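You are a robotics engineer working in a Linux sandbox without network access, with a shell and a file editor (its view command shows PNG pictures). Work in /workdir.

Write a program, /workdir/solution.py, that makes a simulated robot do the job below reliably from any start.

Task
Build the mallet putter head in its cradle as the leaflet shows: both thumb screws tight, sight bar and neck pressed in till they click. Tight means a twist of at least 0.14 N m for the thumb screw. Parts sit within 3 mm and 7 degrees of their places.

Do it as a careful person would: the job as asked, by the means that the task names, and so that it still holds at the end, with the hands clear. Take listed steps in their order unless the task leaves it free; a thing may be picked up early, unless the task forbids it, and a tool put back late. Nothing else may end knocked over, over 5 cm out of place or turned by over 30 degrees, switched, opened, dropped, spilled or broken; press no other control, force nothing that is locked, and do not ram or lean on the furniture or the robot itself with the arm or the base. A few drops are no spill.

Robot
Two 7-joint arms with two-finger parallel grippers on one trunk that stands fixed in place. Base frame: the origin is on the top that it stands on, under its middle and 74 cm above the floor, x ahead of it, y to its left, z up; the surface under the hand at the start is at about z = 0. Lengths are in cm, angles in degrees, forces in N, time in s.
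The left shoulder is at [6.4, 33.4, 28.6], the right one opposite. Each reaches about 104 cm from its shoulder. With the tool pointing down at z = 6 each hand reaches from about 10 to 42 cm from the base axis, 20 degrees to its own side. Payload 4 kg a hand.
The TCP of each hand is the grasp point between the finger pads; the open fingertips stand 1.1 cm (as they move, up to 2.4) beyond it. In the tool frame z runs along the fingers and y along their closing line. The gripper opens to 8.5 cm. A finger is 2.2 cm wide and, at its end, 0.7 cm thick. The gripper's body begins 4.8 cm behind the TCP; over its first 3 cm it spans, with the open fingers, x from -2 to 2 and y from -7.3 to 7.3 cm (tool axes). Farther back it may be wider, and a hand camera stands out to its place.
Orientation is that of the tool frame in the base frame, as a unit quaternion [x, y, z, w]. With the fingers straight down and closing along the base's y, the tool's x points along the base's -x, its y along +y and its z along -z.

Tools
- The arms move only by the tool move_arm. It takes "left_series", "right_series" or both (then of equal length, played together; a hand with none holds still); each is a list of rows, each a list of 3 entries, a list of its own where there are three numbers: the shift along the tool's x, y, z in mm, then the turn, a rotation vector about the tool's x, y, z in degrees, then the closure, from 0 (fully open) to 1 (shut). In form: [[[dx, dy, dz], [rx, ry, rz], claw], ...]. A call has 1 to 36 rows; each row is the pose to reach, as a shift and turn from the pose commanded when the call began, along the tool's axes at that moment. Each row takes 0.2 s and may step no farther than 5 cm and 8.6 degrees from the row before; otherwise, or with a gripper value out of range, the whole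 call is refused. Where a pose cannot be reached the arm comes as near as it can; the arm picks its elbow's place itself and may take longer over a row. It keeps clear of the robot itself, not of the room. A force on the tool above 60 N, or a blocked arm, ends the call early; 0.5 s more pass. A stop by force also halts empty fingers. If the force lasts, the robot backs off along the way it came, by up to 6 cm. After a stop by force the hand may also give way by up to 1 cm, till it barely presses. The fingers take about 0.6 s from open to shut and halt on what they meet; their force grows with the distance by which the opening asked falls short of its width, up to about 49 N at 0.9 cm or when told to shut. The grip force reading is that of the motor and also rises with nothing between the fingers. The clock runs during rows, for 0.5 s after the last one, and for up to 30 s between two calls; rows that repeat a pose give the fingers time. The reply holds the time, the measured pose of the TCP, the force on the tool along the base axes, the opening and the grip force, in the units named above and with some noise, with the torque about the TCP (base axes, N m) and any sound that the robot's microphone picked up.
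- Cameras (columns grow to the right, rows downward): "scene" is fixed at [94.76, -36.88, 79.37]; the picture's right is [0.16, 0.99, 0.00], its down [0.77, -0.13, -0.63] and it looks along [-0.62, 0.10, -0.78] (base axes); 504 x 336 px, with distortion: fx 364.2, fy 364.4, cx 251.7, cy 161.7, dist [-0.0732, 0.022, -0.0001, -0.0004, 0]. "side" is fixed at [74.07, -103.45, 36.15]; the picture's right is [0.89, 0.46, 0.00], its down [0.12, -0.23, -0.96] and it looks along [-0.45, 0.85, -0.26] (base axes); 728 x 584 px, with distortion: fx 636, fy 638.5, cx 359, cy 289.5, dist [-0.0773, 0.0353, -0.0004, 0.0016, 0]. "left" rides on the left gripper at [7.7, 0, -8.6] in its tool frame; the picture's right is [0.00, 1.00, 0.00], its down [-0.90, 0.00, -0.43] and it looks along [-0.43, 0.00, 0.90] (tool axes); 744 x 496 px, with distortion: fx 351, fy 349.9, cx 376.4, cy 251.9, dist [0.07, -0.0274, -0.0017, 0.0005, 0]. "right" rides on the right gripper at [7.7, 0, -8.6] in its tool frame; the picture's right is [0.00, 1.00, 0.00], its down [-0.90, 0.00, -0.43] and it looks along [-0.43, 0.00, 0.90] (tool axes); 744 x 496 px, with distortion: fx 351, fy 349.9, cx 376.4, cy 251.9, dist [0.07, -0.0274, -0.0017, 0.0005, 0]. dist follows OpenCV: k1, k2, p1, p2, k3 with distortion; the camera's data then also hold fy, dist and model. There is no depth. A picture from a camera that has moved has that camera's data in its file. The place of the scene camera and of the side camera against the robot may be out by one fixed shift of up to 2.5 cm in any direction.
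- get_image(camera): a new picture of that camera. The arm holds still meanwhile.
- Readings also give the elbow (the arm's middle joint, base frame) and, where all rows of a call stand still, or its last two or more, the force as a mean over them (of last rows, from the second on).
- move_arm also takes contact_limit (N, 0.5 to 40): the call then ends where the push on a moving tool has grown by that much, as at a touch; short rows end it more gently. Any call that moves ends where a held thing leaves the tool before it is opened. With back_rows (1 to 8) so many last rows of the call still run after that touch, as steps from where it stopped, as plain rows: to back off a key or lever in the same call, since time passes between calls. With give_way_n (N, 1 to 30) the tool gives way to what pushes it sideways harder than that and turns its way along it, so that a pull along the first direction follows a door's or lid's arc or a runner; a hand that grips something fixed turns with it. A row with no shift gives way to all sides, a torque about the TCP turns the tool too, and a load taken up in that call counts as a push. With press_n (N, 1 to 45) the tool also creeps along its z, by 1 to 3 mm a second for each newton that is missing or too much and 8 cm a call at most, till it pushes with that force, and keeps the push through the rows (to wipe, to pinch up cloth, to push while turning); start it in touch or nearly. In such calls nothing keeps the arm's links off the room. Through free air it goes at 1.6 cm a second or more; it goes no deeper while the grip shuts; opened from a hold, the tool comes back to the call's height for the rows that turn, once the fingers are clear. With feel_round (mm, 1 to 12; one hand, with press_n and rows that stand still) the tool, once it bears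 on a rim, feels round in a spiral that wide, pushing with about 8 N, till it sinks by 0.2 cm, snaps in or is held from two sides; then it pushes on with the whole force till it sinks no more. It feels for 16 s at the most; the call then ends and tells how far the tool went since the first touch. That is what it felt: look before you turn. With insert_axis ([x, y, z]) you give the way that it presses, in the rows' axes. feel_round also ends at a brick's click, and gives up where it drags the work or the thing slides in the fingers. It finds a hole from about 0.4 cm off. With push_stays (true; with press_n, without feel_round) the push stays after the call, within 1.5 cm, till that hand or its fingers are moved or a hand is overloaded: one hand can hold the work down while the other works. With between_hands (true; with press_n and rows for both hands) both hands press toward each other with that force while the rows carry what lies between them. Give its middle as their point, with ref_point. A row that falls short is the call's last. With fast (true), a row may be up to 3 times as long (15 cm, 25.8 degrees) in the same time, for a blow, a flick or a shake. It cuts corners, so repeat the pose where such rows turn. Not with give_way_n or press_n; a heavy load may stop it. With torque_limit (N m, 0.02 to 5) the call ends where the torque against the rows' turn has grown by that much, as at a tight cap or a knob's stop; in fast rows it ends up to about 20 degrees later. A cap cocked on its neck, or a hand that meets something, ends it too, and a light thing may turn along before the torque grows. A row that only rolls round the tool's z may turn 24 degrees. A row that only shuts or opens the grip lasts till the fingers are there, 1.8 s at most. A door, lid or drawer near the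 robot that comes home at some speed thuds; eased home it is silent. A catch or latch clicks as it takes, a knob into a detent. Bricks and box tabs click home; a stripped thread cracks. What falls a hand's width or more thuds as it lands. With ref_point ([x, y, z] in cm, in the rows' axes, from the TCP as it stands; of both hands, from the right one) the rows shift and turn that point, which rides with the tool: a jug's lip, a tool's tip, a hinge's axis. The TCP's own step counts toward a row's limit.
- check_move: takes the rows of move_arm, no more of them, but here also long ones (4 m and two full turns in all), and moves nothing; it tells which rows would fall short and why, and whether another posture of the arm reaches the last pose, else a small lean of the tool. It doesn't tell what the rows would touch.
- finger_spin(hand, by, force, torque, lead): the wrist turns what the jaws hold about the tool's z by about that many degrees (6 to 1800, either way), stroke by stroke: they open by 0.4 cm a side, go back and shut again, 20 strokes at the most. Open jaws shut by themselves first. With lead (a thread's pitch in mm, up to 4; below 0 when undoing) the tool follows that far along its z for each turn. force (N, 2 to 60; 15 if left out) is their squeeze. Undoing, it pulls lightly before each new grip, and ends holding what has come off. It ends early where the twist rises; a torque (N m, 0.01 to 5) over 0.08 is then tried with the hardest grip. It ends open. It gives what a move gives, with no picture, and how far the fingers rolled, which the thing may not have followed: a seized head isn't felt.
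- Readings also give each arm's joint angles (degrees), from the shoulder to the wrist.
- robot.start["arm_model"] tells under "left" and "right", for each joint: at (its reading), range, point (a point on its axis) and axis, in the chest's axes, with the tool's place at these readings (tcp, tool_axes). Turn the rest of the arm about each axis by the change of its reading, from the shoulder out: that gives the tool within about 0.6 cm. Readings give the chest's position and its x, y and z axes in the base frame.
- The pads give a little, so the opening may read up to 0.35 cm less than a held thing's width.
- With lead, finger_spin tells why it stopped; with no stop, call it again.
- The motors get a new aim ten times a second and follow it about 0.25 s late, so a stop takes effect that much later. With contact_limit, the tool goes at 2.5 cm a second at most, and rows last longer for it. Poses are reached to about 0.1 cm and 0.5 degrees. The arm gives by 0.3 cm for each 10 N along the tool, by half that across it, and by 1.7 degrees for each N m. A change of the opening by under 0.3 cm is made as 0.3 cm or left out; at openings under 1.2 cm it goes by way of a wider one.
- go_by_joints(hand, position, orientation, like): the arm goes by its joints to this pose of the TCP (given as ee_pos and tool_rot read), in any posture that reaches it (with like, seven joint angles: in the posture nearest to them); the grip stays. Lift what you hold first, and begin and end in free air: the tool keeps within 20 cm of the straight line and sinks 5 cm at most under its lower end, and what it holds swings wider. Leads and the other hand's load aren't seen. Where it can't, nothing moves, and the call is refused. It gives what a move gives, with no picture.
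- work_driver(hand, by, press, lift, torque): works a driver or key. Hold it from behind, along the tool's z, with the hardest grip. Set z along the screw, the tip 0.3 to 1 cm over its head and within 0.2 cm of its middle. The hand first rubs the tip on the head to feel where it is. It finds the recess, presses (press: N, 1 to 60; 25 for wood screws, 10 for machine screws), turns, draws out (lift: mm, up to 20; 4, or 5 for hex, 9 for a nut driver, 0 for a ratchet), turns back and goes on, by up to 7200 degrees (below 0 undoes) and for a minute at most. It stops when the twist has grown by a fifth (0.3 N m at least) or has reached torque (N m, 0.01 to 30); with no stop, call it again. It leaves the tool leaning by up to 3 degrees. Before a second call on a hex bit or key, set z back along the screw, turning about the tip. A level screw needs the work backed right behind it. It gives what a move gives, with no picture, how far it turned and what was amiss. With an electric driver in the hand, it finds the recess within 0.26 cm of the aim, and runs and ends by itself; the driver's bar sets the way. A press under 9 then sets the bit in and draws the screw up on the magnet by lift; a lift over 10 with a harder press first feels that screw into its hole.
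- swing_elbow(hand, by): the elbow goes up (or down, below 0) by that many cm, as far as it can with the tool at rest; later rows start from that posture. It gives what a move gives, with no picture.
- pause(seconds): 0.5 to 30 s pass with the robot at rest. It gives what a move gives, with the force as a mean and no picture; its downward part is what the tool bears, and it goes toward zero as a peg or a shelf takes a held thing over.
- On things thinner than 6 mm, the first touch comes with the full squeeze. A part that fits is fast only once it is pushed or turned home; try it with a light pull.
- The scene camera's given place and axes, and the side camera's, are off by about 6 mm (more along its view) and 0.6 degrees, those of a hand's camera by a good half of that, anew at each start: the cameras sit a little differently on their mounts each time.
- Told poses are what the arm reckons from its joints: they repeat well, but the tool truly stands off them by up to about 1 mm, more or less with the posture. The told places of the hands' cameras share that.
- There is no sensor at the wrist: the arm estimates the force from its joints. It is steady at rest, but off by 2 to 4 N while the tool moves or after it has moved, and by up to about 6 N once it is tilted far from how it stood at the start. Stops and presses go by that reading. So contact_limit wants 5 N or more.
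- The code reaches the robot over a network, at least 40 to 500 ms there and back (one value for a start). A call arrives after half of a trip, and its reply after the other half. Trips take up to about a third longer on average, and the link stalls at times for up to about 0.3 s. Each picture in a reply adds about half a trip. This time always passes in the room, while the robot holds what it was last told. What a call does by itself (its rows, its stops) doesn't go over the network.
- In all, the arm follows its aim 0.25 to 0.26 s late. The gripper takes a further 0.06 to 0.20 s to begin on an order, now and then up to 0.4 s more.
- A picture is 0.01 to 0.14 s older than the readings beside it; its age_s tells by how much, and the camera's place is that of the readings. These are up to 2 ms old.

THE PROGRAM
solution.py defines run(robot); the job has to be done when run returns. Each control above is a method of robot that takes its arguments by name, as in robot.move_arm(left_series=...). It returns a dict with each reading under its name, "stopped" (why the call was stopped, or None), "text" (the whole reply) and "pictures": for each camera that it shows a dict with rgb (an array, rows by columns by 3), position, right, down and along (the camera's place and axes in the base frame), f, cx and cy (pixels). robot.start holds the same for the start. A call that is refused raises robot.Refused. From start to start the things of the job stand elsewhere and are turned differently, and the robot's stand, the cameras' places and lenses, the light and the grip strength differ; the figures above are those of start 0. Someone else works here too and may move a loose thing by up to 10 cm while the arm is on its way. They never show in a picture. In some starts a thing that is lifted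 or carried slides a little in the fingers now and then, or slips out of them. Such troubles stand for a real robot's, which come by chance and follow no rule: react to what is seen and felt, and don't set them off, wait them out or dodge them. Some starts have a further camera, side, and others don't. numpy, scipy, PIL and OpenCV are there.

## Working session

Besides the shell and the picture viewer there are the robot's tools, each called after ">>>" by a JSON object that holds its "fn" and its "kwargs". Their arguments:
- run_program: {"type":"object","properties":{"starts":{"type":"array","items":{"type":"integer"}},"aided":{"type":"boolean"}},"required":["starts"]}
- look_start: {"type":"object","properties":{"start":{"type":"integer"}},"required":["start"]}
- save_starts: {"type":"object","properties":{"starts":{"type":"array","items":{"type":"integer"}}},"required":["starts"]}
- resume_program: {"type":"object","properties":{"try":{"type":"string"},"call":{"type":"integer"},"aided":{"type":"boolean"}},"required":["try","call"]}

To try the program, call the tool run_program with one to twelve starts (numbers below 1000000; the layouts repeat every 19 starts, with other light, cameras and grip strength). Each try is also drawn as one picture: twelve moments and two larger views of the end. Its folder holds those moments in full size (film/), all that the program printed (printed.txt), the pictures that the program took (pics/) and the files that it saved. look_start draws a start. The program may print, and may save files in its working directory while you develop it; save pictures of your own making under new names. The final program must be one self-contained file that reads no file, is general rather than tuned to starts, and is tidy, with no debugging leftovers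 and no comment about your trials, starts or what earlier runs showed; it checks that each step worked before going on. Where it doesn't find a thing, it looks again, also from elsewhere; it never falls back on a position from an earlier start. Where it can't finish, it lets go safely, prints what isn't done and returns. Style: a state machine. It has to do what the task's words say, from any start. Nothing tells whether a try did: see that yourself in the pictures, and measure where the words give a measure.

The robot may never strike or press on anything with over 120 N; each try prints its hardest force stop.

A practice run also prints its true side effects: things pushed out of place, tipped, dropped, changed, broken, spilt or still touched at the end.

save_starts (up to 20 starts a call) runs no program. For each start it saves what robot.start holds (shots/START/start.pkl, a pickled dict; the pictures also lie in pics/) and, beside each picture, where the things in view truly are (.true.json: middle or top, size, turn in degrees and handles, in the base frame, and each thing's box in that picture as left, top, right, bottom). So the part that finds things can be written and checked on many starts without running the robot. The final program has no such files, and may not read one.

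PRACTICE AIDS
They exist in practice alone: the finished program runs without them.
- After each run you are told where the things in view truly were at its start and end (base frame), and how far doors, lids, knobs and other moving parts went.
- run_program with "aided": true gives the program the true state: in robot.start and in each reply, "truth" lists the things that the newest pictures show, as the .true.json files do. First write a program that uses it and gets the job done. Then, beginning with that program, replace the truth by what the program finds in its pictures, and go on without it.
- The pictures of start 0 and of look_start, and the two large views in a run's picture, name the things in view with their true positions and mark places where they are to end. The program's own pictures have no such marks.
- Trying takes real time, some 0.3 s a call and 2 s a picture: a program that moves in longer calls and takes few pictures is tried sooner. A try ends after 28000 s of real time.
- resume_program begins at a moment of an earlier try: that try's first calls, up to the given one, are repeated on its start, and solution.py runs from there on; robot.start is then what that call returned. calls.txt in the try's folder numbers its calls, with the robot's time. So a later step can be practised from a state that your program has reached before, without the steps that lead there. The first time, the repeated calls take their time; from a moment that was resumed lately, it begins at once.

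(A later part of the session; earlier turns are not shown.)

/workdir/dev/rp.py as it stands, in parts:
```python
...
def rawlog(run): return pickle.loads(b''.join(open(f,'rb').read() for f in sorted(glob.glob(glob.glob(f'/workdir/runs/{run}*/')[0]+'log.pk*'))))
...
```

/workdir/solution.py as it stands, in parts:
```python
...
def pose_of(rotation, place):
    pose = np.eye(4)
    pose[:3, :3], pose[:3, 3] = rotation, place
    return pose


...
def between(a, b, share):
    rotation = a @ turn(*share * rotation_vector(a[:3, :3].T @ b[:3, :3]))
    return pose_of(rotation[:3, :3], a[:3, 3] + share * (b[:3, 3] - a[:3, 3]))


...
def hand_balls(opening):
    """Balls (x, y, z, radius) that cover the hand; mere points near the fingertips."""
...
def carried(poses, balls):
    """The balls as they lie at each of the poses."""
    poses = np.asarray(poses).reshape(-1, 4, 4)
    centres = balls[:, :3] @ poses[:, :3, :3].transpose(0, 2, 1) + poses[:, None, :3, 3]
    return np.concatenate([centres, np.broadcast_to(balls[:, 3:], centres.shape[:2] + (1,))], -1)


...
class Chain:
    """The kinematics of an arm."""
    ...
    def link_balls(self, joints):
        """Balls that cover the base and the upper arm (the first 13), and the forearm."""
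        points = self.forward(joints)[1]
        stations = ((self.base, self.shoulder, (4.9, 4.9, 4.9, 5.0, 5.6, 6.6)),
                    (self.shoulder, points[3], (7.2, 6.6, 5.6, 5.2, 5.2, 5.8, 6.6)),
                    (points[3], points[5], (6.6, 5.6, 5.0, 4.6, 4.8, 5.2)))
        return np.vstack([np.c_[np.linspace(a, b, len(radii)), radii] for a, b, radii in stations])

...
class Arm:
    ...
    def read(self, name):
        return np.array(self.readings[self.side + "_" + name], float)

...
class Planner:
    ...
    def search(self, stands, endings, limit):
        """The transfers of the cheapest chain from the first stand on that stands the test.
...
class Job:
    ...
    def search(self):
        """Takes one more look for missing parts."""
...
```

```bash
cd /workdir; sed -n 405,600p runs/014_start64/trace.txt | cut -c1-200 | grep -v "^    [a-z].*s[0-9]* *$" | head -130
```

```text
>> right thumb screw in and tight: no way with the thumb screw like this
PUT_BACK t=809
RELEASE t=809
INSPECT t=813
   #455 pic
   fit anchor cradle 0.76 (-0.03 -0.03 -0.10|-0.0 +0.0 -0.5)
   fit anchor mallet body 0.76 (+0.00 +0.00 +0.00|+0.0 -0.0 +0.3)
CHOOSE t=825
LOCATE t=825
   #458 pic
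PLAN t=833
    right w2.0 seat=True cost 8.0 n1 pick [ 30. -26.   3.   4.  45.  -5.] place [ 47. -14.   6.  12.  44. -15.] [31.13 -33.32 2.49|y150.9 t0.0]
APPROACH t=833
   #464 pic
PICK t=844
   #465 move_arm {'contact_limit': 15} z5.22 F [2.7, 2.0, -0.1] o 4.01  
   #466 move_arm {'contact_limit': 10} z3.44 F [2.2, 2.5, -0.6] o 4.01  
   #471 pic
   fit fit thumb screw 0.56 (-0.02 -0.01 +0.00|+0.1 +0.5 -0.1)
CARRY t=856
   #473 check right hand would fall short: row 1, 2 (row 1: the arm would meet the robot's body; short by 2.1 cm and 0.0 degrees; another posture of the arm reaches the last pose)
>> right thumb screw in and tight: no way with the thumb screw like this
PUT_BACK t=856
CARRY t=856
   #474 check right hand would fall short: row 1, 2, 3, 4 (row 1: the arm would meet the robot's body; short by 2.1 cm and 0.0 degrees; another posture of the arm reaches the last pose)
>> right thumb screw in and tight: no way with the thumb screw like this
PUT_BACK t=856
RELEASE t=856
INSPECT t=860
   #479 pic
   fit anchor cradle 0.71 (-0.06 +0.02 +0.04|+0.0 +0.0 -0.1)
   fit anchor mallet body 0.69 (+0.01 -0.01 -0.00|+0.0 +0.0 +0.2)
CHOOSE t=864
LOCATE t=864
   #484 swing_elbow {'hand': 'right', 'by': 30} z9.31 F [0.6, 1.7, -0.4] o 8.52  
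   #485 pic
PLAN t=882
    left w2.0 seat=True cost 9.0 n1 pick [ 64. -64.   3. -45.   0. -90.] place [ 65. -51.   6. -45.  -5. -83.] [31.09 -33.31 2.53|y-134.0 t0.0]
APPROACH t=882
   #495 check left hand would fall short: row 1 (row 1: the arm would meet the robot's body; short by 1.7 cm and 0.0 degrees; another posture of the arm reaches the last pose)
>> right thumb screw in and tight: the hand cannot get to the thumb screw like this
PLAN t=904
    left w2.0 seat=True cost 9.4 n1 pick [ 53. -67.   3. -38. -24. -57.] place [ 59. -52.   6. -41. -18. -67.] [31.09 -33.31 2.53|y-119.0 t0.0]
APPROACH t=904
   #499 check left hand would fall short: row 1 (row 1: the arm would meet the robot's body; short by 4.5 cm and 0.0 degrees; no clear posture reaches the last pose from here)
>> right thumb screw in and tight: the hand cannot get to the thumb screw like this
PLAN t=915
    left w2.0 seat=True cost 9.4 n1 pick [ 53. -67.   3. -38. -24. 123.] place [ 65. -51.   6. -45.  -5.  97.] [31.09 -33.31 2.53|y-134.0 t0.0]
APPROACH t=915
   #505 check left hand would fall short: row 1 (row 1: the arm would meet the robot's body; short by 4.3 cm and 0.0 degrees; no clear posture reaches the last pose from here)
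>> right thumb screw in and tight: the hand cannot get to the thumb screw like this
PLAN t=930
    right w2.0 seat=True cost 9.5 n1 pick [ 30. -18.   3.   1.  45. 178.] place [ 34. -42.   6.  33.  31. 133.] [31.09 -33.31 2.53|y91.0 t0.0]
APPROACH t=930
   #515 pic
PICK t=958
   #516 move_arm {'contact_limit': 15} z5.25 F [1.0, 1.5, -2.0] o 4.03  
   #517 move_arm {'contact_limit': 10} z3.39 F [1.5, 1.4, -1.7] o 4.03  
   #522 pic
   fit fit thumb screw 0.87 (+0.08 +0.00 -0.00|+0.0 +0.9 +0.0)
CARRY t=970
ALIGN t=975
   #527 pic
   follow n36 firm 28.2 slid 28.2 (-0.00 +0.00 +0.00|+0.0 +0.0 +0.0)
   fit anchor cradle 0.78 (+0.03 +0.05 +0.04|-0.0 +0.0 +0.1)
   fit anchor mallet body 0.77 (+0.00 +0.01 +0.00|+0.0 +0.0 +0.1)
    place z 5.95
LOWER t=975
   #528 move_arm {'contact_limit': 10} z7.17 F [-1.7, 2.6, 0.5] o 1.99  
   #532 move_arm {'contact_limit': 8} z5.95 F [-1.2, 1.7, 1.2] o 1.97  
RELEASE t=984
CHECK t=988
   #537 pic
   fit anchor cradle 0.71 (-0.02 -0.05 -0.06|-0.0 +0.0 -0.2)
   fit anchor mallet body 0.69 (+0.01 +0.01 -0.00|+0.0 -0.0 +0.2)
   seat thumb screw 0.89/0.85 (+0.07 -0.02 +0.12|+0.0 +0.0 +0.0)
   seat thumb screw 0.89/0.87 (+0.01 +0.00 -0.03|-0.0 -0.0 +0.0)
   bears 0.84
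FASTEN t=991
   #540 pic
   fit anchor cradle 0.71 (-0.01 -0.01 -0.01|-0.0 -0.0 +0.1)
   fit anchor mallet body 0.70 (+0.00 +0.01 +0.00|+0.0 -0.0 +0.1)
    target z 5.89
TIGHTEN t=995
   #541 move_arm {'contact_limit': 10} z6.18 F [0.5, 1.4, -0.4] o 3.43  
   #545 finger_spin {'hand': 'right', 'by': 1800, 'force': 20, 'torque': 0.2, 'lead': 1} z6.03 F [0.8, 0.5, 0.7] o 2.93  fingers rolled: 960.0 strokes: 6
   #546 finger_spin {'hand': 'right', 'by': 1800, 'force': 20, 'torque': 0.2, 'lead': 1} z5.99 F [-1.1, 1.8, 0.8] o 2.93 STOP fingers rolled: 119.0 strokes: 3 stopped: the twist at the wrist rose to t
CHECK t=1092
   #550 pic
   fit anchor cradle 0.66 (-0.09 -0.07 +0.09|-0.0 -0.0 -0.8)
   fit anchor mallet body 0.75 (-0.00 +0.01 -0.00|-0.0 +0.0 -0.1)
   seat thumb screw 0.85/0.86 (-0.03 -0.01 -0.02|+0.0 -0.1 +0.0)
   seat thumb screw 0.74/0.89 (+0.03 -0.01 -0.06|+0.1 +0.0 -0.0)
   bears 0.81
>> Done: right thumb screw in and tight
CHOOSE t=1094
LOCATE t=1094
   #553 pic
PLAN t=1100
    right w5.1 seat=True cost 4.8 n1 pick [ 30. -51.   3.  -3.  15.  12.] place [ 27.  25.   6. -14.   6.  66.] [30.82 -30.03 2.99|y-89.4 t0.1]
APPROACH t=1100
   #559 pic
PICK t=1106
   #560 move_arm {'contact_limit': 15} z4.78 F [0.8, 1.0, -0.8] o 7.13  
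   #561 move_arm {'contact_limit': 10} z2.76 F [0.2, 1.7, 0.5] o 7.13  
   #566 pic
   fit fit sight bar 0.79 (-0.05 +0.00 -0.00|-0.1 +0.6 -0.0)
CARRY t=1119
ALIGN t=1126
   #573 pic
   follow n192 firm 194.1 slid 195.6 (+0.00 +0.00 +0.00|+0.0 +0.0 +0.0)
   fit anchor cradle 0.55 (-0.02 +0.08 +0.02|-0.0 -0.0 +0.0)
   fit anchor mallet body 0.65 (-0.00 +0.01 -0.00|-0.0 -0.0 -0.1)
    place z 5.79
LOWER t=1126
   #574 move_arm {'contact_limit': 10} z6.66 F [-0.5, 0.8, 0.4] o 5.09  
   #578 move_arm {'contact_limit': 8} z6.03 F [0.8, 1.9, 0.6] o 5.09 STOP stopped in row 5 (right hand): the force on the tool changed by as much as was asked; the commanded pose now lies on the row's
RELEASE t=1134
CHECK t=1138
   #583 pic
   fit anchor cradle 0.64 (-0.02 +0.01 -0.09|+0.0 +0.0 +0.3)
   fit anchor mallet body 0.68 (-0.01 -0.00 -0.00|+0.0 +0.0 -0.1)
   seat sight bar 0.98/0.39 (+0.03 +0.03 +0.13|-0.1 -0.0 -0.4)
   seat sight bar 0.97/0.41 (-0.02 +0.06 -0.16|+0.1 +0.0 -0.4)
   bears 0.99
FASTEN t=1140
   #586 pic
   fit anchor cradle 0.64 (+0.03 -0.03 -0.00|-0.0 -0.0 +0.1)
   fit anchor mallet body 0.66 (+0.00 +0.00 -0.00|+0.0 -0.0 -0.1)
    target z 5.93
```

```bash
cd /workdir; grep -h "fall short" runs/01[1-4]*/trace.txt | sed 's/.*check //' | cut -c1-170 | sed 's/row [0-9, ]*(/(/; s/short by.*//' | sed 's/row [0-9]*/row/' | sort | uniq -c; grep -c "fall short" runs/01[1-4]*/trace.txt | grep -v ":0"
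```

```text
     11 left hand would fall short: (row: joint 6, 7 at its end (1 is at the shoulder); 
     17 left hand would fall short: (row: the arm would meet the robot's body; 
      6 right hand would fall short: (row: joint 6, 7 at its end (1 is at the shoulder); 
      2 right hand would fall short: (row: the arm would meet the other arm; 
     10 right hand would fall short: (row: the arm would meet the robot's body; 
runs/011_start23/trace.txt:10
runs/011_start27/trace.txt:19
runs/011_start30/trace.txt:3
runs/012_start24/trace.txt:2
runs/012_start26/trace.txt:2
runs/012_start27/trace.txt:1
runs/013_start45/trace.txt:1
runs/014_start64/trace.txt:8
```

```bash
cd /workdir; export OMP_NUM_THREADS=1 OPENBLAS_NUM_THREADS=1; cat > dev/c3.py <<'E'
import sys,re; sys.path.insert(0,'/workdir/dev')
from rp import *
G={}; exec(open('/workdir/solution.py').read(),G); globals().update({k:v for k,v in G.items() if not k.startswith('__')})
for run in sys.argv[1:]:
    log=rawlog(run); start=log[0][2]; ch={s:Chain(start,s) for s in ('left','right')}
    last=dict(start); lows=[]
    def tool(r,s): return pose_of(Rotation.from_quat(r[s+'_tool_rot']).as_matrix(),r[s+'_ee_pos'])
    def gaps(s,T,op):
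        hb=hand_balls(round(op,1)); b=carried(T,hb)[0]; out=[]
        for o in ('left','right'):
            lb=ch[o].link_balls(np.array(last[o+'_joint angles'],float))[:13]
            d=np.linalg.norm(b[:,None,:3]-lb[None,:,:3],axis=-1)-b[:,None,3]-lb[None,:,3]
            i,j=np.unravel_index(d.argmin(),d.shape); out.append((round(d.min(),1),o,j,np.round(hb[i],1).tolist()))
        return min(out)
    for n,(name,k,r) in enumerate(log):
        if name=='check_move' and "robot's body" in r['text']:
            s='left' if 'left_series' in k else 'right'; row=int(re.search(r'\(row (\d+)',r['text']).group(1)); sh=float(re.search(r'short by ([\d.]+)',r['text']).group(1))
            rw=k[s+'_series'][row-1]; T0=tool(last,s); T=T0@pose_of(Rotation.from_rotvec(np.radians(rw[1])).as_matrix(),np.array(rw[0])/10)
            print(run,n,s,'row',row,'short',sh,'move',np.round(T[:3,3]-T0[:3,3],1),'op',last[s+'_opening'],'now',gaps(s,T0,last[s+'_opening']),'goal',gaps(s,T,last[s+'_opening']))
        if 'left_ee_pos' in r:
            last.update(r)
            for s in ('left','right'): lows.append(gaps(s,tool(last,s),last[s+'_opening'])+(s,n))
    print('  lowest reached',sorted(lows)[0])
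E
python3 dev/c3.py 014_start64 013_start45 012_start24 012_start26 012_start27 014_start70 014_start68 014_start65 2>&1 | cut -c1-250
```

```text
014_start64 432 left row 1 short 3.8 move [-1.3 -0.8 -5.6] op 2.76 now (np.float64(1.7), 'right', np.int64(1), [-1.1, -2.1, 2.4, 0.0]) goal (np.float64(0.5), 'right', np.int64(0), [-1.1, -2.1, 2.4, 0.0])
014_start64 447 left row 1 short 3.7 move [-0.  -0.   3.7] op 1.97 now (np.float64(1.4), 'right', np.int64(1), [-1.1, -1.7, 2.4, 0.0]) goal (np.float64(1.1), 'right', np.int64(1), [-1.1, -1.7, 2.4, 0.0])
014_start64 448 left row 1 short 3.7 move [-0.  -0.   3.7] op 1.97 now (np.float64(1.4), 'right', np.int64(1), [-1.1, -1.7, 2.4, 0.0]) goal (np.float64(1.1), 'right', np.int64(1), [-1.1, -1.7, 2.4, 0.0])
014_start64 473 right row 1 short 2.1 move [0.  0.  2.1] op 1.99 now (np.float64(1.4), 'right', np.int64(1), [-1.1, 1.7, 2.4, 0.0]) goal (np.float64(0.9), 'right', np.int64(1), [-1.1, 1.7, 2.4, 0.0])
014_start64 474 right row 1 short 2.1 move [0.  0.  2.1] op 1.99 now (np.float64(1.4), 'right', np.int64(1), [-1.1, 1.7, 2.4, 0.0]) goal (np.float64(0.9), 'right', np.int64(1), [-1.1, 1.7, 2.4, 0.0])
014_start64 495 left row 1 short 1.7 move [-1.7 -1.  -5.2] op 2.83 now (np.float64(2.3), 'right', np.int64(1), [1.1, 2.1, 2.4, 0.0]) goal (np.float64(0.9), 'right', np.int64(0), [1.1, 2.1, 2.4, 0.0])
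014_start64 499 left row 1 short 4.5 move [-1.3 -1.8 -5.1] op 2.83 now (np.float64(1.5), 'right', np.int64(1), [1.1, 2.1, 2.4, 0.0]) goal (np.float64(0.1), 'right', np.int64(1), [0.8, 3.7, -2.4, 1.0])
014_start64 505 left row 1 short 4.3 move [-1.1 -1.8 -5.1] op 2.83 now (np.float64(1.4), 'right', np.int64(1), [-1.1, -2.1, 2.4, 0.0]) goal (np.float64(0.1), 'right', np.int64(1), [-0.8, -3.7, -2.4, 1.0])
  lowest reached (np.float64(0.8), 'right', np.int64(4), [-4.3, 0.0, -9.7, 2.3], 'left', 427)
013_start45 399 left row 1 short 4.3 move [-1.3 -0.7 -5.6] op 4.05 now (np.float64(1.4), 'right', np.int64(1), [-1.1, -2.7, 2.3, 0.0]) goal (np.float64(0.3), 'right', np.int64(0), [-1.1, -2.7, 2.3, 0.0])
  lowest reached (np.float64(0.7), 'right', np.int64(4), [-4.3, 0.0, -9.7, 2.3], 'left', 394)
  lowest reached (np.float64(1.2), 'left', np.int64(7), [-0.8, 4.3, -2.5, 1.0], 'right', 260)
012_start26 222 right row 1 short 2.0 move [ 1.5  1.5 -5.1] op 7.45 now (np.float64(2.1), 'right', np.int64(1), [-1.1, -3.8, 1.5, 0.0]) goal (np.float64(0.5), 'right', np.int64(0), [-1.1, -3.8, 1.5, 0.0])
012_start26 262 right row 16 short 0.4 move [ 5.3 -5.2 -0. ] op 8.53 now (np.float64(2.5), 'right', np.int64(2), [-1.1, 5.0, 1.1, 0.0]) goal (np.float64(0.8), 'right', np.int64(2), [-1.1, -5.0, 1.1, 0.0])
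  lowest reached (np.float64(0.1), 'right', np.int64(7), [8.2, 0.0, -10.2, 2.6], 'right', 234)
Traceback (most recent call last):
  File "/workdir/dev/c3.py", line 5, in <module>
    log=rawlog(run); start=log[0][2]; ch={s:Chain(start,s) for s in ('left','right')}
  File "/workdir/dev/rp.py", line 5, in rawlog
    def rawlog(run): return pickle.loads(b''.join(open(f,'rb').read() for f in sorted(glob.glob(glob.glob(f'/workdir/runs/{run}*/')[0]+'log.pk*'))))
                            ~~~~~~~~~~~~^^^^^^^^^^^^^^^^^^^^^^^^^^^^^^^^^^^^^^^^^^^^^^^^^^^^^^^^^^^^^^^^^^^^^^^^^^^^^^^^^^^^^^^^^^^^^^^^^^^^^^^^^^^^
EOFError: Ran out of input
```

```bash
cd /workdir; export OMP_NUM_THREADS=1 OPENBLAS_NUM_THREADS=1; cat > dev/c3.py <<'E'
import sys,re; sys.path.insert(0,'/workdir/dev')
from rp import *
np.set_printoptions(legacy='1.25')
G={}; exec(open('/workdir/solution.py').read(),G); globals().update({k:v for k,v in G.items() if not k.startswith('__')})
for run in sys.argv[1:]:
    try: log=rawlog(run)
    except Exception: continue
    start=log[0][2]; ch={s:Chain(start,s) for s in ('left','right')}
    last=dict(start); lows=[]
    def tool(r,s): return pose_of(Rotation.from_quat(r[s+'_tool_rot']).as_matrix(),r[s+'_ee_pos'])
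    def gaps(s,T,op):
        hb=hand_balls(round(op,1)); b=carried(T,hb)[0]; out=[]
        for o in ('left','right'):
            d=np.linalg.norm(b[:,:2]-ch[o].base[:2],axis=-1)-b[:,3]; d[b[:,2]>20]=99
            i=d.argmin(); out.append((round(d.min(),2),o[0],round(b[i,2],1),np.round(hb[i],1).tolist(),'tcp',round(np.linalg.norm(T[:2,3]-ch[o].base[:2]),2),round(T[2,3],1)))
        return min(out)
    for n,(name,k,r) in enumerate(log):
        if name=='check_move':
            s='left' if 'left_series' in k else 'right'
            bad="robot's body" in r['text']; row=int(re.search(r'\(row (\d+)',r['text']).group(1)) if bad else 1
            rw=k[s+'_series'][row-1]; T0=tool(last,s); T=T0@pose_of(Rotation.from_rotvec(np.radians(rw[1])).as_matrix(),np.array(rw[0])/10)
            if bad:
                sh=float(re.search(r'short by ([\d.]+)',r['text']).group(1)); L=np.linalg.norm(rw[0])/10
                print(run,n,s,'BAD row',row,'short',sh,'of',round(L,1),'op',last[s+'_opening'],'stop',gaps(s,between(T0,T,max(1-sh/L,0)),last[s+'_opening']))
            elif gaps(s,T,last[s+'_opening'])[0]<6.8: print(run,n,s,'  ok op',last[s+'_opening'],gaps(s,T,last[s+'_opening']))
        if 'left_ee_pos' in r: last.update(r)
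E
python3 dev/c3.py 014_start64 013_start45 012_start24 012_start26 014_start70 014_start68 014_start65 014_start58 014_start60 014_start61 014_start62 014_start63 014_start67 014_start71 014_start72 2>&1 | cut -c1-250
```

```text
014_start64 430 left   ok op 2.76 (6.64, 'r', 8.2, [-1.1, -2.1, 2.4, 0.0], 'tcp', 9.36, 10.0)
014_start64 432 left BAD row 1 short 3.8 of 5.8 op 2.76 stop (5.82, 'r', 5.7, [-1.1, -2.1, 2.4, 0.0], 'tcp', 8.76, 7.2)
014_start64 434 left   ok op 2.76 (6.42, 'r', 7.7, [-1.1, -2.1, 2.4, 0.0], 'tcp', 9.23, 9.2)
014_start64 436 left   ok op 2.76 (5.8, 'r', 2.1, [-1.1, -1.4, 2.4, 0.0], 'tcp', 8.08, 3.6)
014_start64 447 left BAD row 1 short 3.7 of 3.7 op 1.97 stop (5.82, 'r', 3.3, [-1.1, -1.7, 2.4, 0.0], 'tcp', 8.11, 4.9)
014_start64 448 left BAD row 1 short 3.7 of 3.7 op 1.97 stop (5.82, 'r', 3.3, [-1.1, -1.7, 2.4, 0.0], 'tcp', 8.11, 4.9)
014_start64 462 right   ok op 2.81 (5.82, 'r', 2.5, [-1.1, 2.1, 2.4, 0.0], 'tcp', 8.65, 3.4)
014_start64 473 right BAD row 1 short 2.1 of 2.1 op 1.99 stop (5.74, 'r', 3.2, [-1.1, 1.7, 2.4, 0.0], 'tcp', 8.56, 4.2)
014_start64 474 right BAD row 1 short 2.1 of 2.1 op 1.99 stop (5.74, 'r', 3.2, [-1.1, 1.7, 2.4, 0.0], 'tcp', 8.56, 4.2)
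014_start64 495 left BAD row 1 short 1.7 of 5.5 op 2.83 stop (5.7, 'r', 4.1, [1.1, 2.1, 2.4, 0.0], 'tcp', 8.87, 5.0)
014_start64 497 left   ok op 2.83 (6.65, 'r', 7.7, [1.1, 2.1, 2.4, 0.0], 'tcp', 9.81, 8.6)
014_start64 499 left BAD row 1 short 4.5 of 5.5 op 2.83 stop (5.79, 'r', 6.9, [0.8, 2.8, 1.7, 0.0], 'tcp', 9.03, 7.6)
014_start64 501 left   ok op 2.83 (5.95, 'r', 8.1, [0.8, 2.8, 1.7, 0.0], 'tcp', 9.25, 8.5)
014_start64 505 left BAD row 1 short 4.3 of 5.6 op 2.83 stop (5.62, 'r', 6.7, [-0.8, -2.8, 1.7, 0.0], 'tcp', 8.86, 7.4)
014_start64 506 left   ok op 2.83 (5.93, 'r', 10.8, [-0.8, -2.8, 1.7, 0.0], 'tcp', 9.15, 11.5)
014_start64 513 right   ok op 2.83 (6.03, 'r', 2.5, [1.1, -1.4, 2.4, 0.0], 'tcp', 8.55, 3.4)
014_start64 524 right   ok op 1.99 (6.0, 'r', 7.5, [1.1, -1.0, 2.4, 0.0], 'tcp', 8.57, 8.4)
013_start45 397 left   ok op 4.05 (6.29, 'r', 8.3, [-1.1, -2.7, 2.3, 0.0], 'tcp', 9.25, 10.0)
013_start45 399 left BAD row 1 short 4.3 of 5.8 op 4.05 stop (5.66, 'r', 6.3, [-1.1, -2.7, 2.3, 0.0], 'tcp', 8.81, 7.7)
013_start45 401 left   ok op 4.05 (6.32, 'r', 7.7, [-1.1, -2.7, 2.3, 0.0], 'tcp', 9.22, 9.2)
013_start45 403 left   ok op 4.05 (5.84, 'r', 2.2, [-1.1, -2.0, 2.3, 0.0], 'tcp', 8.03, 3.6)
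012_start26 222 right BAD row 1 short 2.0 of 5.5 op 7.45 stop (5.61, 'r', 4.1, [-1.1, -3.8, 1.5, 0.0], 'tcp', 6.75, 4.3)
012_start26 228 right   ok op 7.45 (5.17, 'r', 2.5, [1.1, 3.8, 1.5, 0.0], 'tcp', 6.26, 2.3)
012_start26 246 left   ok op 8.53 (6.58, 'r', 16.4, [-0.8, -6.6, -3.7, 1.0], 'tcp', 11.32, 11.1)
012_start26 262 right BAD row 16 short 0.4 of 7.4 op 8.53 stop (5.59, 'r', 9.6, [-1.1, -5.0, 1.1, 0.0], 'tcp', 8.75, 9.5)
012_start26 270 right   ok op 8.53 (5.6, 'r', 11.1, [1.1, 5.0, 1.1, 0.0], 'tcp', 8.66, 9.3)
012_start26 273 right   ok op 8.53 (5.56, 'r', 10.9, [1.1, 5.0, 1.1, 0.0], 'tcp', 10.04, 9.4)
012_start26 281 right   ok op 8.53 (6.61, 'r', 10.3, [-1.1, -5.0, 1.1, 0.0], 'tcp', 9.88, 9.5)
012_start26 285 right   ok op 8.53 (6.32, 'r', 14.2, [1.1, -5.0, 1.1, 0.0], 'tcp', 10.01, 12.5)
014_start65 583 left   ok op 2.81 (5.65, 'r', 2.1, [-1.1, 2.1, 2.4, 0.0], 'tcp', 8.12, 3.6)
014_start65 594 left   ok op 1.97 (5.62, 'r', 7.0, [-1.1, 1.7, 2.4, 0.0], 'tcp', 8.09, 8.6)
```

```bash
cd /workdir; grep -n "slipped" -B30 -A60 runs/014_start68/trace.txt | cut -c1-200 | grep -v "fit anchor" | tail -95; cat dev/v1.py | head -30
```

```text
411-   #418 move_arm {'contact_limit': 10} z2.58 F [0.0, 0.3, -0.6] o 4.72  
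412-   #423 pic
413-   fit fit putter neck 0.55 (+0.08 +0.03 -0.00|+0.1 -0.1 +0.1)
414-CARRY t=675
415-ALIGN t=682
416-   #430 pic
417-   follow n105 firm 66.9 slid 67.3 (-0.00 +0.00 +0.00|+0.0 +0.0 +0.0)
418-    place z 5.78
419-LOWER t=682
420-   #431 move_arm {'contact_limit': 10} z7.24 F [0.4, -0.2, -1.3] o 2.67  
421-   #435 move_arm {'contact_limit': 8} z5.91 F [-0.7, 0.6, 1.7] o 2.67  
422-RELEASE t=688
423-CHOOSE t=691
424-LOCATE t=691
425-   #442 pic
426-   #447 swing_elbow {'hand': 'right', 'by': 30} z14.01 F [-0.3, 0.7, -0.1] o 8.53  
427-   #448 pic
428-    putter neck [58.77 -37.80 0.28|y143.6 t7.3] 0.61/0.74 s18 
429-PLAN t=709
430-    right w2.7 seat=True cost 0.3 n1 pick [ 55.   0.   6.  -7.   3. -37.] place [ 30.  12.   8.   0.  -0. 124.] [35.97 -26.37 1.77|y-44.4 t0.1]
431-APPROACH t=709
432-   #456 pic
433-PICK t=718
434-   #457 move_arm {'contact_limit': 15} z8.42 F [-0.9, 0.9, 0.7] o 4.76  
435-   #458 move_arm {'contact_limit': 10} z6.33 F [-2.0, -0.1, 0.0] o 4.76  
436-   #461 pic
437-   fit fit putter neck 0.62 (-0.11 +0.00 -0.00|+0.5 -0.6 -0.1)
438-CARRY t=726
439-   #466 move_arm {} z11.51 F [0.3, 0.8, -0.5] o 0.0 STOP stopped in row 5 (right hand): the held thing left the tool; the commanded pose is now the measured one
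440-LOST t=731
441:>> neck pressed in: the putter neck slipped out of the fingers
442-CHECK t=733
443-   #470 pic
446-   seat putter neck 0.08/0.08 (+0.01 -0.04 +0.03|-0.1 +0.0 +0.1)
447-   seat putter neck 0.16/0.07 (+0.05 -0.01 +0.03|-0.0 -0.1 -0.3)
448-   bears 0.07
449-   #475 pic
452-   seat putter neck 0.12/0.11 (+0.04 -0.00 -0.02|-0.1 -0.1 -0.1)
453-   seat putter neck 0.11/0.12 (-0.01 +0.00 +0.00|+0.1 +0.1 +0.1)
454-   bears 0.02
455->> neck pressed in: the putter neck is not in its seat
456-CHOOSE t=741
457-LOCATE t=741
458-   #478 pic
459-   #481 pic
460-    putter neck [45.32 -31.21 0.67|y129.9 t90.0] 0.76/0.88 s18 
461-PLAN t=747
462->> neck pressed in: no grip found for the putter neck
463-LOCATE t=747
464-   #486 pic
465-   #489 pic
466-    putter neck [45.30 -31.25 0.68|y129.7 t90.0] 0.68/0.84 s18 
467-PLAN t=757
468->> neck pressed in: no grip found for the putter neck
469-LOCATE t=757
470-   #492 pic
471-   #497 pic
472-    putter neck [45.30 -31.25 0.70|y129.3 t90.0] 0.69/0.83 s18 
473-PLAN t=768
474->> neck pressed in: no grip found for the putter neck
475-LOCATE t=768
476-   #500 pic
477-   #505 pic
478-    putter neck [45.29 -31.25 0.71|y130.1 t90.0] 0.63/0.85 s18 
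479-PLAN t=777
480->> neck pressed in: no grip found for the putter neck
481-LOCATE t=777
482-   #508 pic
483-   #515 pic
484-    putter neck [45.46 -31.26 0.68|y129.2 t90.0] 0.61/0.83 s18 
485-PLAN t=792
486->> neck pressed in: no grip found for the putter neck
487-LOCATE t=792
488-   #518 pic
489-   #523 pic
490-    putter neck [45.39 -31.27 0.69|y129.6 t90.0] 0.60/0.76 s18 
491-PLAN t=805
492->> neck pressed in: no grip found for the putter neck
493-GIVE_UP t=805
494->> Not done: neck pressed in.
"""python3 dev/v1.py RUN:call ... -> tmp/x.png: pictures with the hidden mask dimmed (RUN:call:x,y,z:half zooms)"""
import sys; sys.path.insert(0,'/workdir/dev')
from dv import *
ims=[]; cache={}
for a in sys.argv[1:]:
    run,call,*rest=a.split(':')
    if run not in cache: cache[run]={v.call:v for v in replay_views(run)}
    v=cache[run][int(call)]
    if rest:
        h=int(rest[1]) if len(rest)>1 else 60
        im=overlay(v,[],[float(x) for x in rest[0].split(',')],h,180/h)
    else:
        im=v.rgb.copy(); im[~v.clear]=im[~v.clear]//2+np.array([60,0,0],np.uint8); cv2.putText(im,v.name,(2,12),0,.42,(255,255,0))
    ims.append(im)
save('tmp/x.png',ims,2 if ims[0].shape[1]>400 else 4)
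```

```bash
cd /workdir; export OMP_NUM_THREADS=1 OPENBLAS_NUM_THREADS=1; python3 dev/v1.py 014_start68:478:42,-33.5,1:110 014_start68:481:42,-33.5,1:110 014_start68:486:42,-33.5,1:110 014_start68:497:42,-33.5,1:110
```

```text
(no output)
```

View /workdir/tmp/x.png

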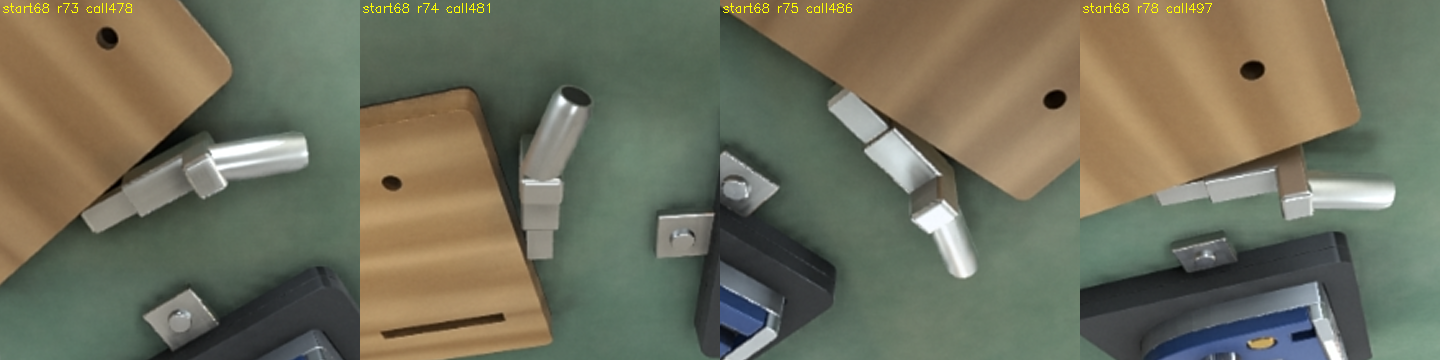

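```bash
cd /workdir; cat dev/p4.py; cat dev/p2.py; sed -n 107,135p src/40_find.py; cat dev/hook.py
```

```text
"""can a part be taken after it has been moved by up to 10 cm?"""
import sys; sys.path.insert(0,'/workdir/dev')
from p2 import *
from tab import sh
rng=np.random.default_rng(int(sys.argv[1]))
for run in sys.argv[2:]:
    job,f=setup(f'008_start{run}'); sc=job.scene; out=[]; n=0; t0=time.time()
    for part in sc.loose():
        home=part.pose
        for k in range(3):
            for _ in range(50):
                a=rng.uniform(0,6.28); xy=apply(home,part.solid.centre)[:2]+rng.uniform(5,10)*np.array([np.cos(a),np.sin(a)])
                part.pose=flat(*xy,0,rng.uniform(0,360))@part.kind.rests[rng.integers(min(2,len(part.kind.rests)))]
                cell=((xy-TABLE[0,0])/CELL).astype(int)
                if sc.table[cell[1],cell[0]] and all(part.gap(o)>1 for o in sc.things if o is not part) and min(np.linalg.norm(xy-b[:2]) for b in sc.bases+[np.zeros(2)])>6+part.solid.radius: break
            else: continue
            n+=1; res=''
            for m in (1.5,.3):
                sc.margin=m; pl=Planner(sc,job.rig.arms,part,[],[o for o in sc.loose() if o is not part]); st=pl.stand(part.pose); ok=False
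                for _ in range(60):
                    a,i,g=np.unravel_index(np.argmin(st.costs),st.costs.shape)
                    if np.isinf(st.costs[a,i,g]): break
                    if pl.reach(a,st.tools[i,g],pl.grips[g]) is not None: ok=True; break
                    st.rule_out(a,st.tools[i,g])
                if ok: break
                res+='x'
            if res: out.append('%s%s t%d (%.0f,%.0f) leaf%.1f'%(res,sh[part.kind.name],tilt_of(part.pose),*xy,part.gap(sc.first(LEAFLET))))
        part.pose=home
    print(run,n,'%.0fs'%(time.time()-t0),' | '.join(out),flush=True)
"""planner test: scene from a survey log (small parts set to their true way up), Fake arms, no vision"""
import sys; sys.path.insert(0,'/workdir/dev')
from dv import *
from tab import things
import dv
def setup(run):
    log=loadlog(run); vs=replay_views(run)
    for side in('left','right'): calibrate_by_pads([v for v in vs[:4] if v.side==side])
    f=Fake(log[0][2]); job=Job(f); rig=job.rig; sc=job.scene
    class V: eye=np.zeros(3)
    rig.look=lambda arm:V
    for arm in rig.arms: rig.rise(arm)
    for arm,i in zip(rig.arms,(-1,1)): assert rig.travel(arm,arm.chain.from_polar((31,i*25,31,0,0,0)),floor=28)
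    find_things(sc,vs[:4]); sc.first(CRADLE).seated=True
    T=[u for u in things(int(run.split('start')[1])%19) if u['name']=='thumb screw']
    for t in sc.all(SCREW):
        u=min(T,key=lambda u:np.linalg.norm(t.centre-u['centre']))
        if u['tilt'] in(0,180): t.pose=shift(*u['centre'][:2])@SCREW.rests[2*(u['tilt']==180)]
    for arm in rig.arms: job.rig.choose_parking(arm)
    return job,f
_plan=Planner.plan; C=[0]
def pl(self,*a): r=_plan(self,*a); C[0]=self.cost if r else 0; return r
Planner.plan=pl
def test(run):
    job,f=setup(run); rig=job.rig; sc=job.scene; out=[]; t0=time.time(); n=0; dv.print=lambda *a:None
    while job.steps and n<26:
        n+=1
        if job.choose()!=job.locate: out.append('(no %s)'%job.steps.pop(0).kind.name); job.sights=[]; continue
        d=job.draft(job.part,job.aside); rig.look_at(job.part.centre,20,d and d.arm,d and d.pick) or out.append('NOLOOK')
        t=time.time(); st=job.plan()
        if st!=job.approach:
            if job.aside: st=job.plan()
            if st!=job.approach: out.append('FAIL '+job.part.kind.name+P(job.part.pose)); job.steps.pop(0); continue
        tr=job.transfer; arm=job.arm=tr.arm; rig.park(rig.other(arm)); arm.set_opening(rig.widest_opening(tr.pick,tr.grip.width))
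        ok=rig.travel(arm,hover_of(tr.pick)); arm.move([tr.pick]); arm.move([raised(tr.pick,3)]); arm.asked=tr.grip.width
        ok2=rig.travel(arm,tr.above_goal(),tr.balls(),[job.part]); arm.move([tr.place]); arm.move([hover_of(tr.place)])
        job.part.pose=job.seat() if tr.to_seat else tr.goal; rig.eyes=[]
        nm=job.part.kind.name.split()[-1][:5] if 'weight' not in job.part.kind.name else job.part.kind.name[:3]
        if not(tr.to_seat and C[0]<2.5 and ok and ok2 and lean_of(tr.place)<5): out.append('%s%s:%s%s %d/%d c%.1f%s%s'%('*' if job.aside else '',nm,arm.side[0].upper(),'' if tr.to_seat else '>(%.0f,%.0f,t%.0f)'%(*tr.goal[:2,3],tilt_of(tr.goal)),lean_of(tr.pick),lean_of(tr.place),C[0],' %.0fs'%(time.time()-t) if time.time()-t>8 else '','' if ok and ok2 else ' NOTRAVEL'))
        if tr.to_seat:
            job.part.seated=True; rig.look_at(sc.first(CRADLE).centre,23,arm) or out.append('NOCHECK')
            if job.step.proud:
                job.anchor=lambda v:None
                if job.fasten()==job.check: out.append('NOFASTEN')
            job.steps.pop(0)
    print(run[4:],'sim %.0f cpu %.0f'%(f.r['time'],time.time()-t0),' | '.join(out),flush=True)
if __name__=='__main__':
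  for r in sys.argv[1:]: test(r if '_' in r else f'008_start{r}')

    def note_mat(self, views):
        """Keeps track of the cells where the bare mat shows.  The table is convex, and reaches as
        far as its mat has been seen."""
        votes = sum(sample(np.where(view.coloured("mat"), 1, -1).astype(np.float32) * view.clear,
                           view.project(lifted(TABLE, 0.0))) for view in views)
        self.mat = np.where(np.abs(votes) > 0.5, 0.6 * self.mat + votes, self.mat)
        cells = cv2.erode((votes > 0.5).astype(np.uint8), np.ones((7, 7), np.uint8)) | self.table
        if cells.any():
            self.table = cv2.fillConvexPoly(cells, cv2.convexHull(cv2.findNonZero(cells)), 1) > 0

    def room(self, but):
        """For each cell of the table, how far it is to anything but that thing and the bare mat."""
        def fill(prisms, pose, value):
            for prism in prisms:
                outline = (apply(pose, prism.corners)[:, :2] - TABLE[0, 0]) / CELL
                cv2.fillConvexPoly(bare, cv2.convexHull(np.rint(outline).astype(np.int32)), value)

        bare = cv2.medianBlur((self.table & (self.mat >= 0)).astype(np.uint8), 5)
        fill([rod(but.solid.radius + 1, 0, 1)], shift(*but.centre), 1)
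        fill(POLE.add[:2], np.eye(4), 0)
        for thing in self.things:
            if thing is not but:
                fill(thing.solid.add, thing.pose, 0)
        return CELL * cv2.distanceTransform(bare, cv2.DIST_L2, 5)

    def evidence(self, view, colour, but=None):
        """For each pixel 1 if it has the colour, -1 if it has another, and 0 if that tells
        nothing.  What known things show of themselves never counts for the colour."""


# ---- dev hook: logs every call ----
import pickle as _pk, time as _tm, traceback as _tb, os as _os
_T = []
def _P(p): return '[%.2f %.2f %.2f|y%.1f t%.1f]' % (*p[:3, 3], yaw_of(p), tilt_of(p))
def _D(a, b):
    d = inverse(a) @ b; return '(%+.2f %+.2f %+.2f|%+.1f %+.1f %+.1f)' % (*d[:3, 3], *rotation_vector(d[:3, :3]))
def _note(*a): _T.append(' '.join(str(x) for x in a))
class Spy:
    def __init__(s, robot):
        s._r = robot; s.start = robot.start; s.Refused = robot.Refused; s.log = []; s.t0 = _tm.time(); s.wall = 0.
    def __getattr__(s, name):
        def f(**kw):
            t = _tm.time()
            try: r = getattr(s._r, name)(**kw)
            except s.Refused as e: _note('   REFUSED', name, str(e)[:300]); raise
            s.wall += _tm.time() - t
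            e = dict(r)
            if e.get('pictures'): e['pictures'] = {k: {**p, 'rgb': p.get('png') or cv2.imencode('.png', np.asarray(p['rgb']))[1].tobytes()} for k, p in e['pictures'].items()}
            s.log.append((name, kw, e)); h = 'left' if 'left_series' in kw or 'left' in (kw.get('hand'), kw.get('camera')) else 'right'
            extra = [l for l in r.get('text', '').split('\n') if l and not l.startswith(('left', 'right', 'time', 'chest'))]
            opts = {k: v for k, v in kw.items() if 'series' not in k and k != 'insert_axis'}
            if name == 'get_image': _note('   #%d pic' % len(s.log))
            elif name == 'check_move':
                if 'fall short' in r['text']: _note('   #%d check' % len(s.log), r['text'][:300])
            elif opts or extra or r.get('stopped'):
                _note('   #%d' % len(s.log), name, opts, 'z%.2f' % r[h + '_ee_pos'][2], 'F', r[h + '_force'], 'o', r[h + '_opening'], 'STOP' if r.get('stopped') else '', ' '.join(extra)[:420])
            return r
        return f
    def dump(s):
        st = dict(s.start); st['pictures'] = {k: {**p, 'rgb': cv2.imencode('.png', np.asarray(p['rgb']))[1].tobytes()} for k, p in st['pictures'].items()}
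        if not _os.environ.get('REPLAY'):
            blob = _pk.dumps([('start', {}, st)] + s.log); open('trace.txt', 'w').write('\n'.join(_T) + '\n')
            for k in range(0, len(blob), 25000000): open('log.pk' + ('.%02d' % (k // 25000000)), 'wb').write(blob[k:k + 25000000])
        print('calls', len(s.log), 'real %.0f s, of which robot %.0f s' % (_tm.time() - s.t0, s.wall))
_fit = fit_edges
def fit_edges(things, views, spread, reaches, others=(), axes=np.eye(3), lens=None):
    before = things[0].pose if things else None
    r = _fit(things, views, spread, reaches, others, axes, lens)
    import sys; who = sys._getframe(1).f_code.co_name; who2 = sys._getframe(2).f_code.co_name
    if things and (who == 'anchor' or who2 in ('approach', '__init__')):
        A = pose_of(axes, things[0].centre); B = before @ inverse(things[0].pose) @ A
        _note('   fit', who, things[0].kind.name, '%.2f' % r.mean(), _D(B, A))
    return r
_measure = Search.measure
def _meas(self, pose, spread, error):
    t = _measure(self, pose, spread, error)
    if error == 0.2: _note('   seat', t.kind.name, '%.2f/%.2f' % (t.edges, t.colour), _D(pose, t.pose))
    return t
Search.measure = _meas
_hsup = Hold.support; _HF = []
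def _hs(self, *a): t = _hsup(self, *a); _HF.append(t); return t
Hold.support = _hs
_bears = View.bears_out
def _bo(self, *a): r = _bears(self, *a); _note('   bears %.2f' % r); return r
View.bears_out = _bo
_follow = Hold.follow
def _fol(self, view, k):
    b = self.pose; del _HF[:]; _follow(self, view, k)
    _note('   follow n%d firm %.1f slid %.1f' % (len(self.imprint.points), _HF[-2], _HF[-1]), _D(np.eye(4), inverse(self.pads) @ self.pose @ inverse(b) @ self.pads))
Hold.follow = _fol
_plan = Planner.plan; _COST = [0]
def _pl(self, *a): r = _plan(self, *a); _COST[0] = '%.1f n%d' % (self.cost, len(r)) if r else '-'; return r
Planner.plan = _pl
def _traced(state):
    if state.__name__ in ('survey', 'finish', 'give_up'): return state
    def f():
        try: return state()
        except Exception as e:
            if type(e).__name__ != 'End': _note('FAULT', _tb.format_exc()[-1200:])
            raise
    f.__name__ = state.__name__; return f
def _jobrun(job):
    state = job.survey; _print = print; said = []
    def _say(*a):
        _note('>>', *a)
        if not str(a[0]).startswith('Done'): said.append(' '.join(a))
    globals()['print'] = _say
    try:
        while state:
            name = state.__name__; _note(name.upper(), 't=%.0f' % job.rig.arms[0].readings['time']); state = job.advance(_traced(state))
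            if name in ('inspect', 'locate', 'search'):
                for th in job.scene.things if name == 'inspect' else [job.part] if name == 'locate' else []: _note('   ', th.kind.name, _P(th.pose), '%.2f/%.2f s%.0f' % (th.edges, th.colour, th.scale), 'LOOSE' if th.spread is LOOSE else '')
                if job.scene.missing(): _note('    missing', [k.name for k in job.scene.missing()])
            if name == 'plan' and job.transfer:
                tr = job.transfer; _note('    %s w%.1f seat=%s cost %s pick' % (tr.arm.side, tr.grip.width, tr.to_seat, _COST[0]), tr.arm.chain.to_polar(tr.pick).round(), 'place', tr.arm.chain.to_polar(tr.place).round(), _P(tr.goal))
            if name == 'align': _note('    place z %.2f' % job.transfer.place[2, 3])
            if name == 'fasten' and job.target is not None: _note('    target z %.2f' % job.target[2, 3])
            if _STOP and _STOP(job, name): break
    finally:
        globals()['print'] = _print
        _print(len(said) - 1, 'setbacks:', ' | '.join(t.split(': ', 1)[-1][:60] for t in said[:-1][:6]), '\n', said[-1][:150] if said else '')
_STOP = None
Job.run = _jobrun
_run = run
def run(robot):
    spy = Spy(robot)
    try: _run(spy)
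    except Exception: print(_tb.format_exc()[-900:])
    finally: spy.dump()
```

```bash
cd /workdir; grep -n "does not go down" -B48 -A25 runs/014_start65/trace.txt | cut -c1-190 | grep -v "fit anchor" | grep -v "^[0-9]*-    [a-z].*s[0-9]* *$" | head -90; echo ------; grep -n "^PRESS" -A6 runs/014_start63/trace.txt | cut -c1-260
```

```text
593-ALIGN t=1296
594-   #700 pic
595-   follow n135 firm 71.5 slid 71.7 (+0.00 -0.00 -0.00|+0.0 +0.0 +0.0)
596-    place z 5.54
597-LOWER t=1296
598-   #701 move_arm {'contact_limit': 10} z7.10 F [0.5, 0.9, -0.6] o 2.67  
599-   #705 move_arm {'contact_limit': 8} z6.69 F [1.2, 1.0, 0.2] o 2.67 STOP stopped in row 7 (left hand): the force on the tool changed by as much as was asked; the commanded pose now lies
600-   #706 move_arm {'press_n': 12, 'feel_round': 3} z5.47 F [0.2, 1.2, -0.5] o 2.67 STOP the left tool went since the first touch: [0.39, 0.11, -1.22] stopped in row 3 (left hand): it sank
601-RELEASE t=1310
602-CHOOSE t=1313
603-LOCATE t=1313
604-   #715 pic
605-   #720 pic
607-PLAN t=1332
608-    right w2.7 seat=True cost 0.6 n1 pick [ 32. -12.   6.  -1.   6. -77.] place [28. 43.  8.  0. -0. 48.] [26.84 -14.09 1.78|y-89.3 t0.1]
609-APPROACH t=1332
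610-   #728 pic
611-PICK t=1343
612-   #729 move_arm {'contact_limit': 15} z8.42 F [-0.3, 0.5, 0.8] o 4.67  
613-   #730 move_arm {'contact_limit': 10} z6.35 F [-0.5, 1.0, 0.8] o 4.67  
614-   #735 pic
615-   fit fit putter neck 0.66 (-0.04 -0.01 +0.00|+0.1 +0.2 -0.0)
616-CARRY t=1356
617-ALIGN t=1364
618-   #742 pic
619-   follow n160 firm 74.9 slid 73.3 (-0.00 +0.00 +0.00|+0.0 +0.0 +0.0)
622-    place z 8.02
623-LOWER t=1364
624-   #743 move_arm {'contact_limit': 10} z10.50 F [-1.9, 1.6, 0.3] o 2.73 STOP stopped in row 3 (right hand): the force on the tool changed by as much as was asked; the commanded pose now 
625-ALIGN t=1369
626-   #745 pic
627-   follow n160 firm 74.2 slid 74.5 (-0.00 +0.00 +0.00|+0.0 +0.0 +0.0)
630-    place z 8.01
631-LOWER t=1369
632-   #746 move_arm {'contact_limit': 10} z10.57 F [-1.3, -0.1, -0.4] o 2.73 STOP stopped in row 2 (right hand): the force on the tool changed by as much as was asked; the commanded pose no
633-ALIGN t=1373
634-   #748 pic
635-   follow n160 firm 75.2 slid 75.9 (-0.00 +0.00 +0.00|+0.0 +0.0 +0.0)
638-    place z 7.98
639-LOWER t=1373
640-   #749 move_arm {'contact_limit': 10} z10.65 F [-1.1, 0.2, 0.1] o 2.73 STOP stopped in row 3 (right hand): the force on the tool changed by as much as was asked; the commanded pose now 
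641:>> neck pressed in: the putter neck does not go down to its place
642-PUT_BACK t=1377
643-CARRY t=1377
644-ALIGN t=1384
645-   #756 pic
646-   follow n160 firm 86.6 slid 86.9 (-0.00 +0.00 +0.00|+0.0 +0.0 +0.0)
647-    place z 6.35
648-LOWER t=1384
649-   #757 move_arm {'contact_limit': 10} z7.54 F [-0.1, 0.6, 1.3] o 2.73 STOP stopped in row 2 (right hand): the force on the tool changed by as much as was asked; the commanded pose now l
650-ALIGN t=1388
651-   #759 pic
652-   follow n160 firm 86.3 slid 87.4 (-0.00 +0.00 +0.00|+0.0 +0.0 +0.0)
653-    place z 6.35
654-LOWER t=1388
655-   #760 move_arm {'contact_limit': 10} z7.55 F [-0.2, 1.1, 1.6] o 2.73 STOP stopped in row 3 (right hand): the force on the tool changed by as much as was asked; the commanded pose now l
656-ALIGN t=1392
657-   #762 pic
658-   follow n160 firm 86.4 slid 87.1 (-0.00 +0.00 +0.00|+0.0 +0.0 +0.0)
659-    place z 6.35
660-LOWER t=1392
661-   #763 move_arm {'contact_limit': 10} z7.53 F [-1.2, 1.2, 0.9] o 2.73 STOP stopped in row 3 (right hand): the force on the tool changed by as much as was asked; the commanded pose now l
662-RELEASE t=1394
663-INSPECT t=1398
664-   #768 pic
------
446:PRESS t=791
447-   #487 move_arm {'contact_limit': 10} z7.00 F [2.5, -1.7, 1.2] o 0.0  
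448-   #491 move_arm {'contact_limit': 8} z6.11 F [-0.6, -1.2, 1.1] o 0.0  
449-   #492 move_arm {'press_n': 45} z5.99 F [-8.0, 12.2, 44.5] o 0.0  heard: snap
450-CHECK t=803
451-   #497 swing_elbow {'hand': 'left', 'by': 30} z14.32 F [-0.9, -1.1, -0.1] o 8.52  
452-   #498 pic
--
518:PRESS t=908
519-   #576 move_arm {'contact_limit': 10} z9.97 F [-0.4, -0.7, 1.0] o 0.0  
520-   #580 move_arm {'contact_limit': 8} z9.48 F [-0.3, 0.0, 2.7] o 0.0 STOP stopped in row 5 (right hand): the force on the tool changed by as much as was asked; the commanded pose now lies on the row's line, as far along as the tool got
521-   #581 move_arm {'press_n': 45} z9.30 F [-5.1, -4.4, 44.5] o 0.0  heard: snap
522-CHECK t=919
523-   #586 pic
524-   fit anchor cradle 0.71 (+0.05 -0.02 +0.03|-0.0 -0.0 +0.1)
```

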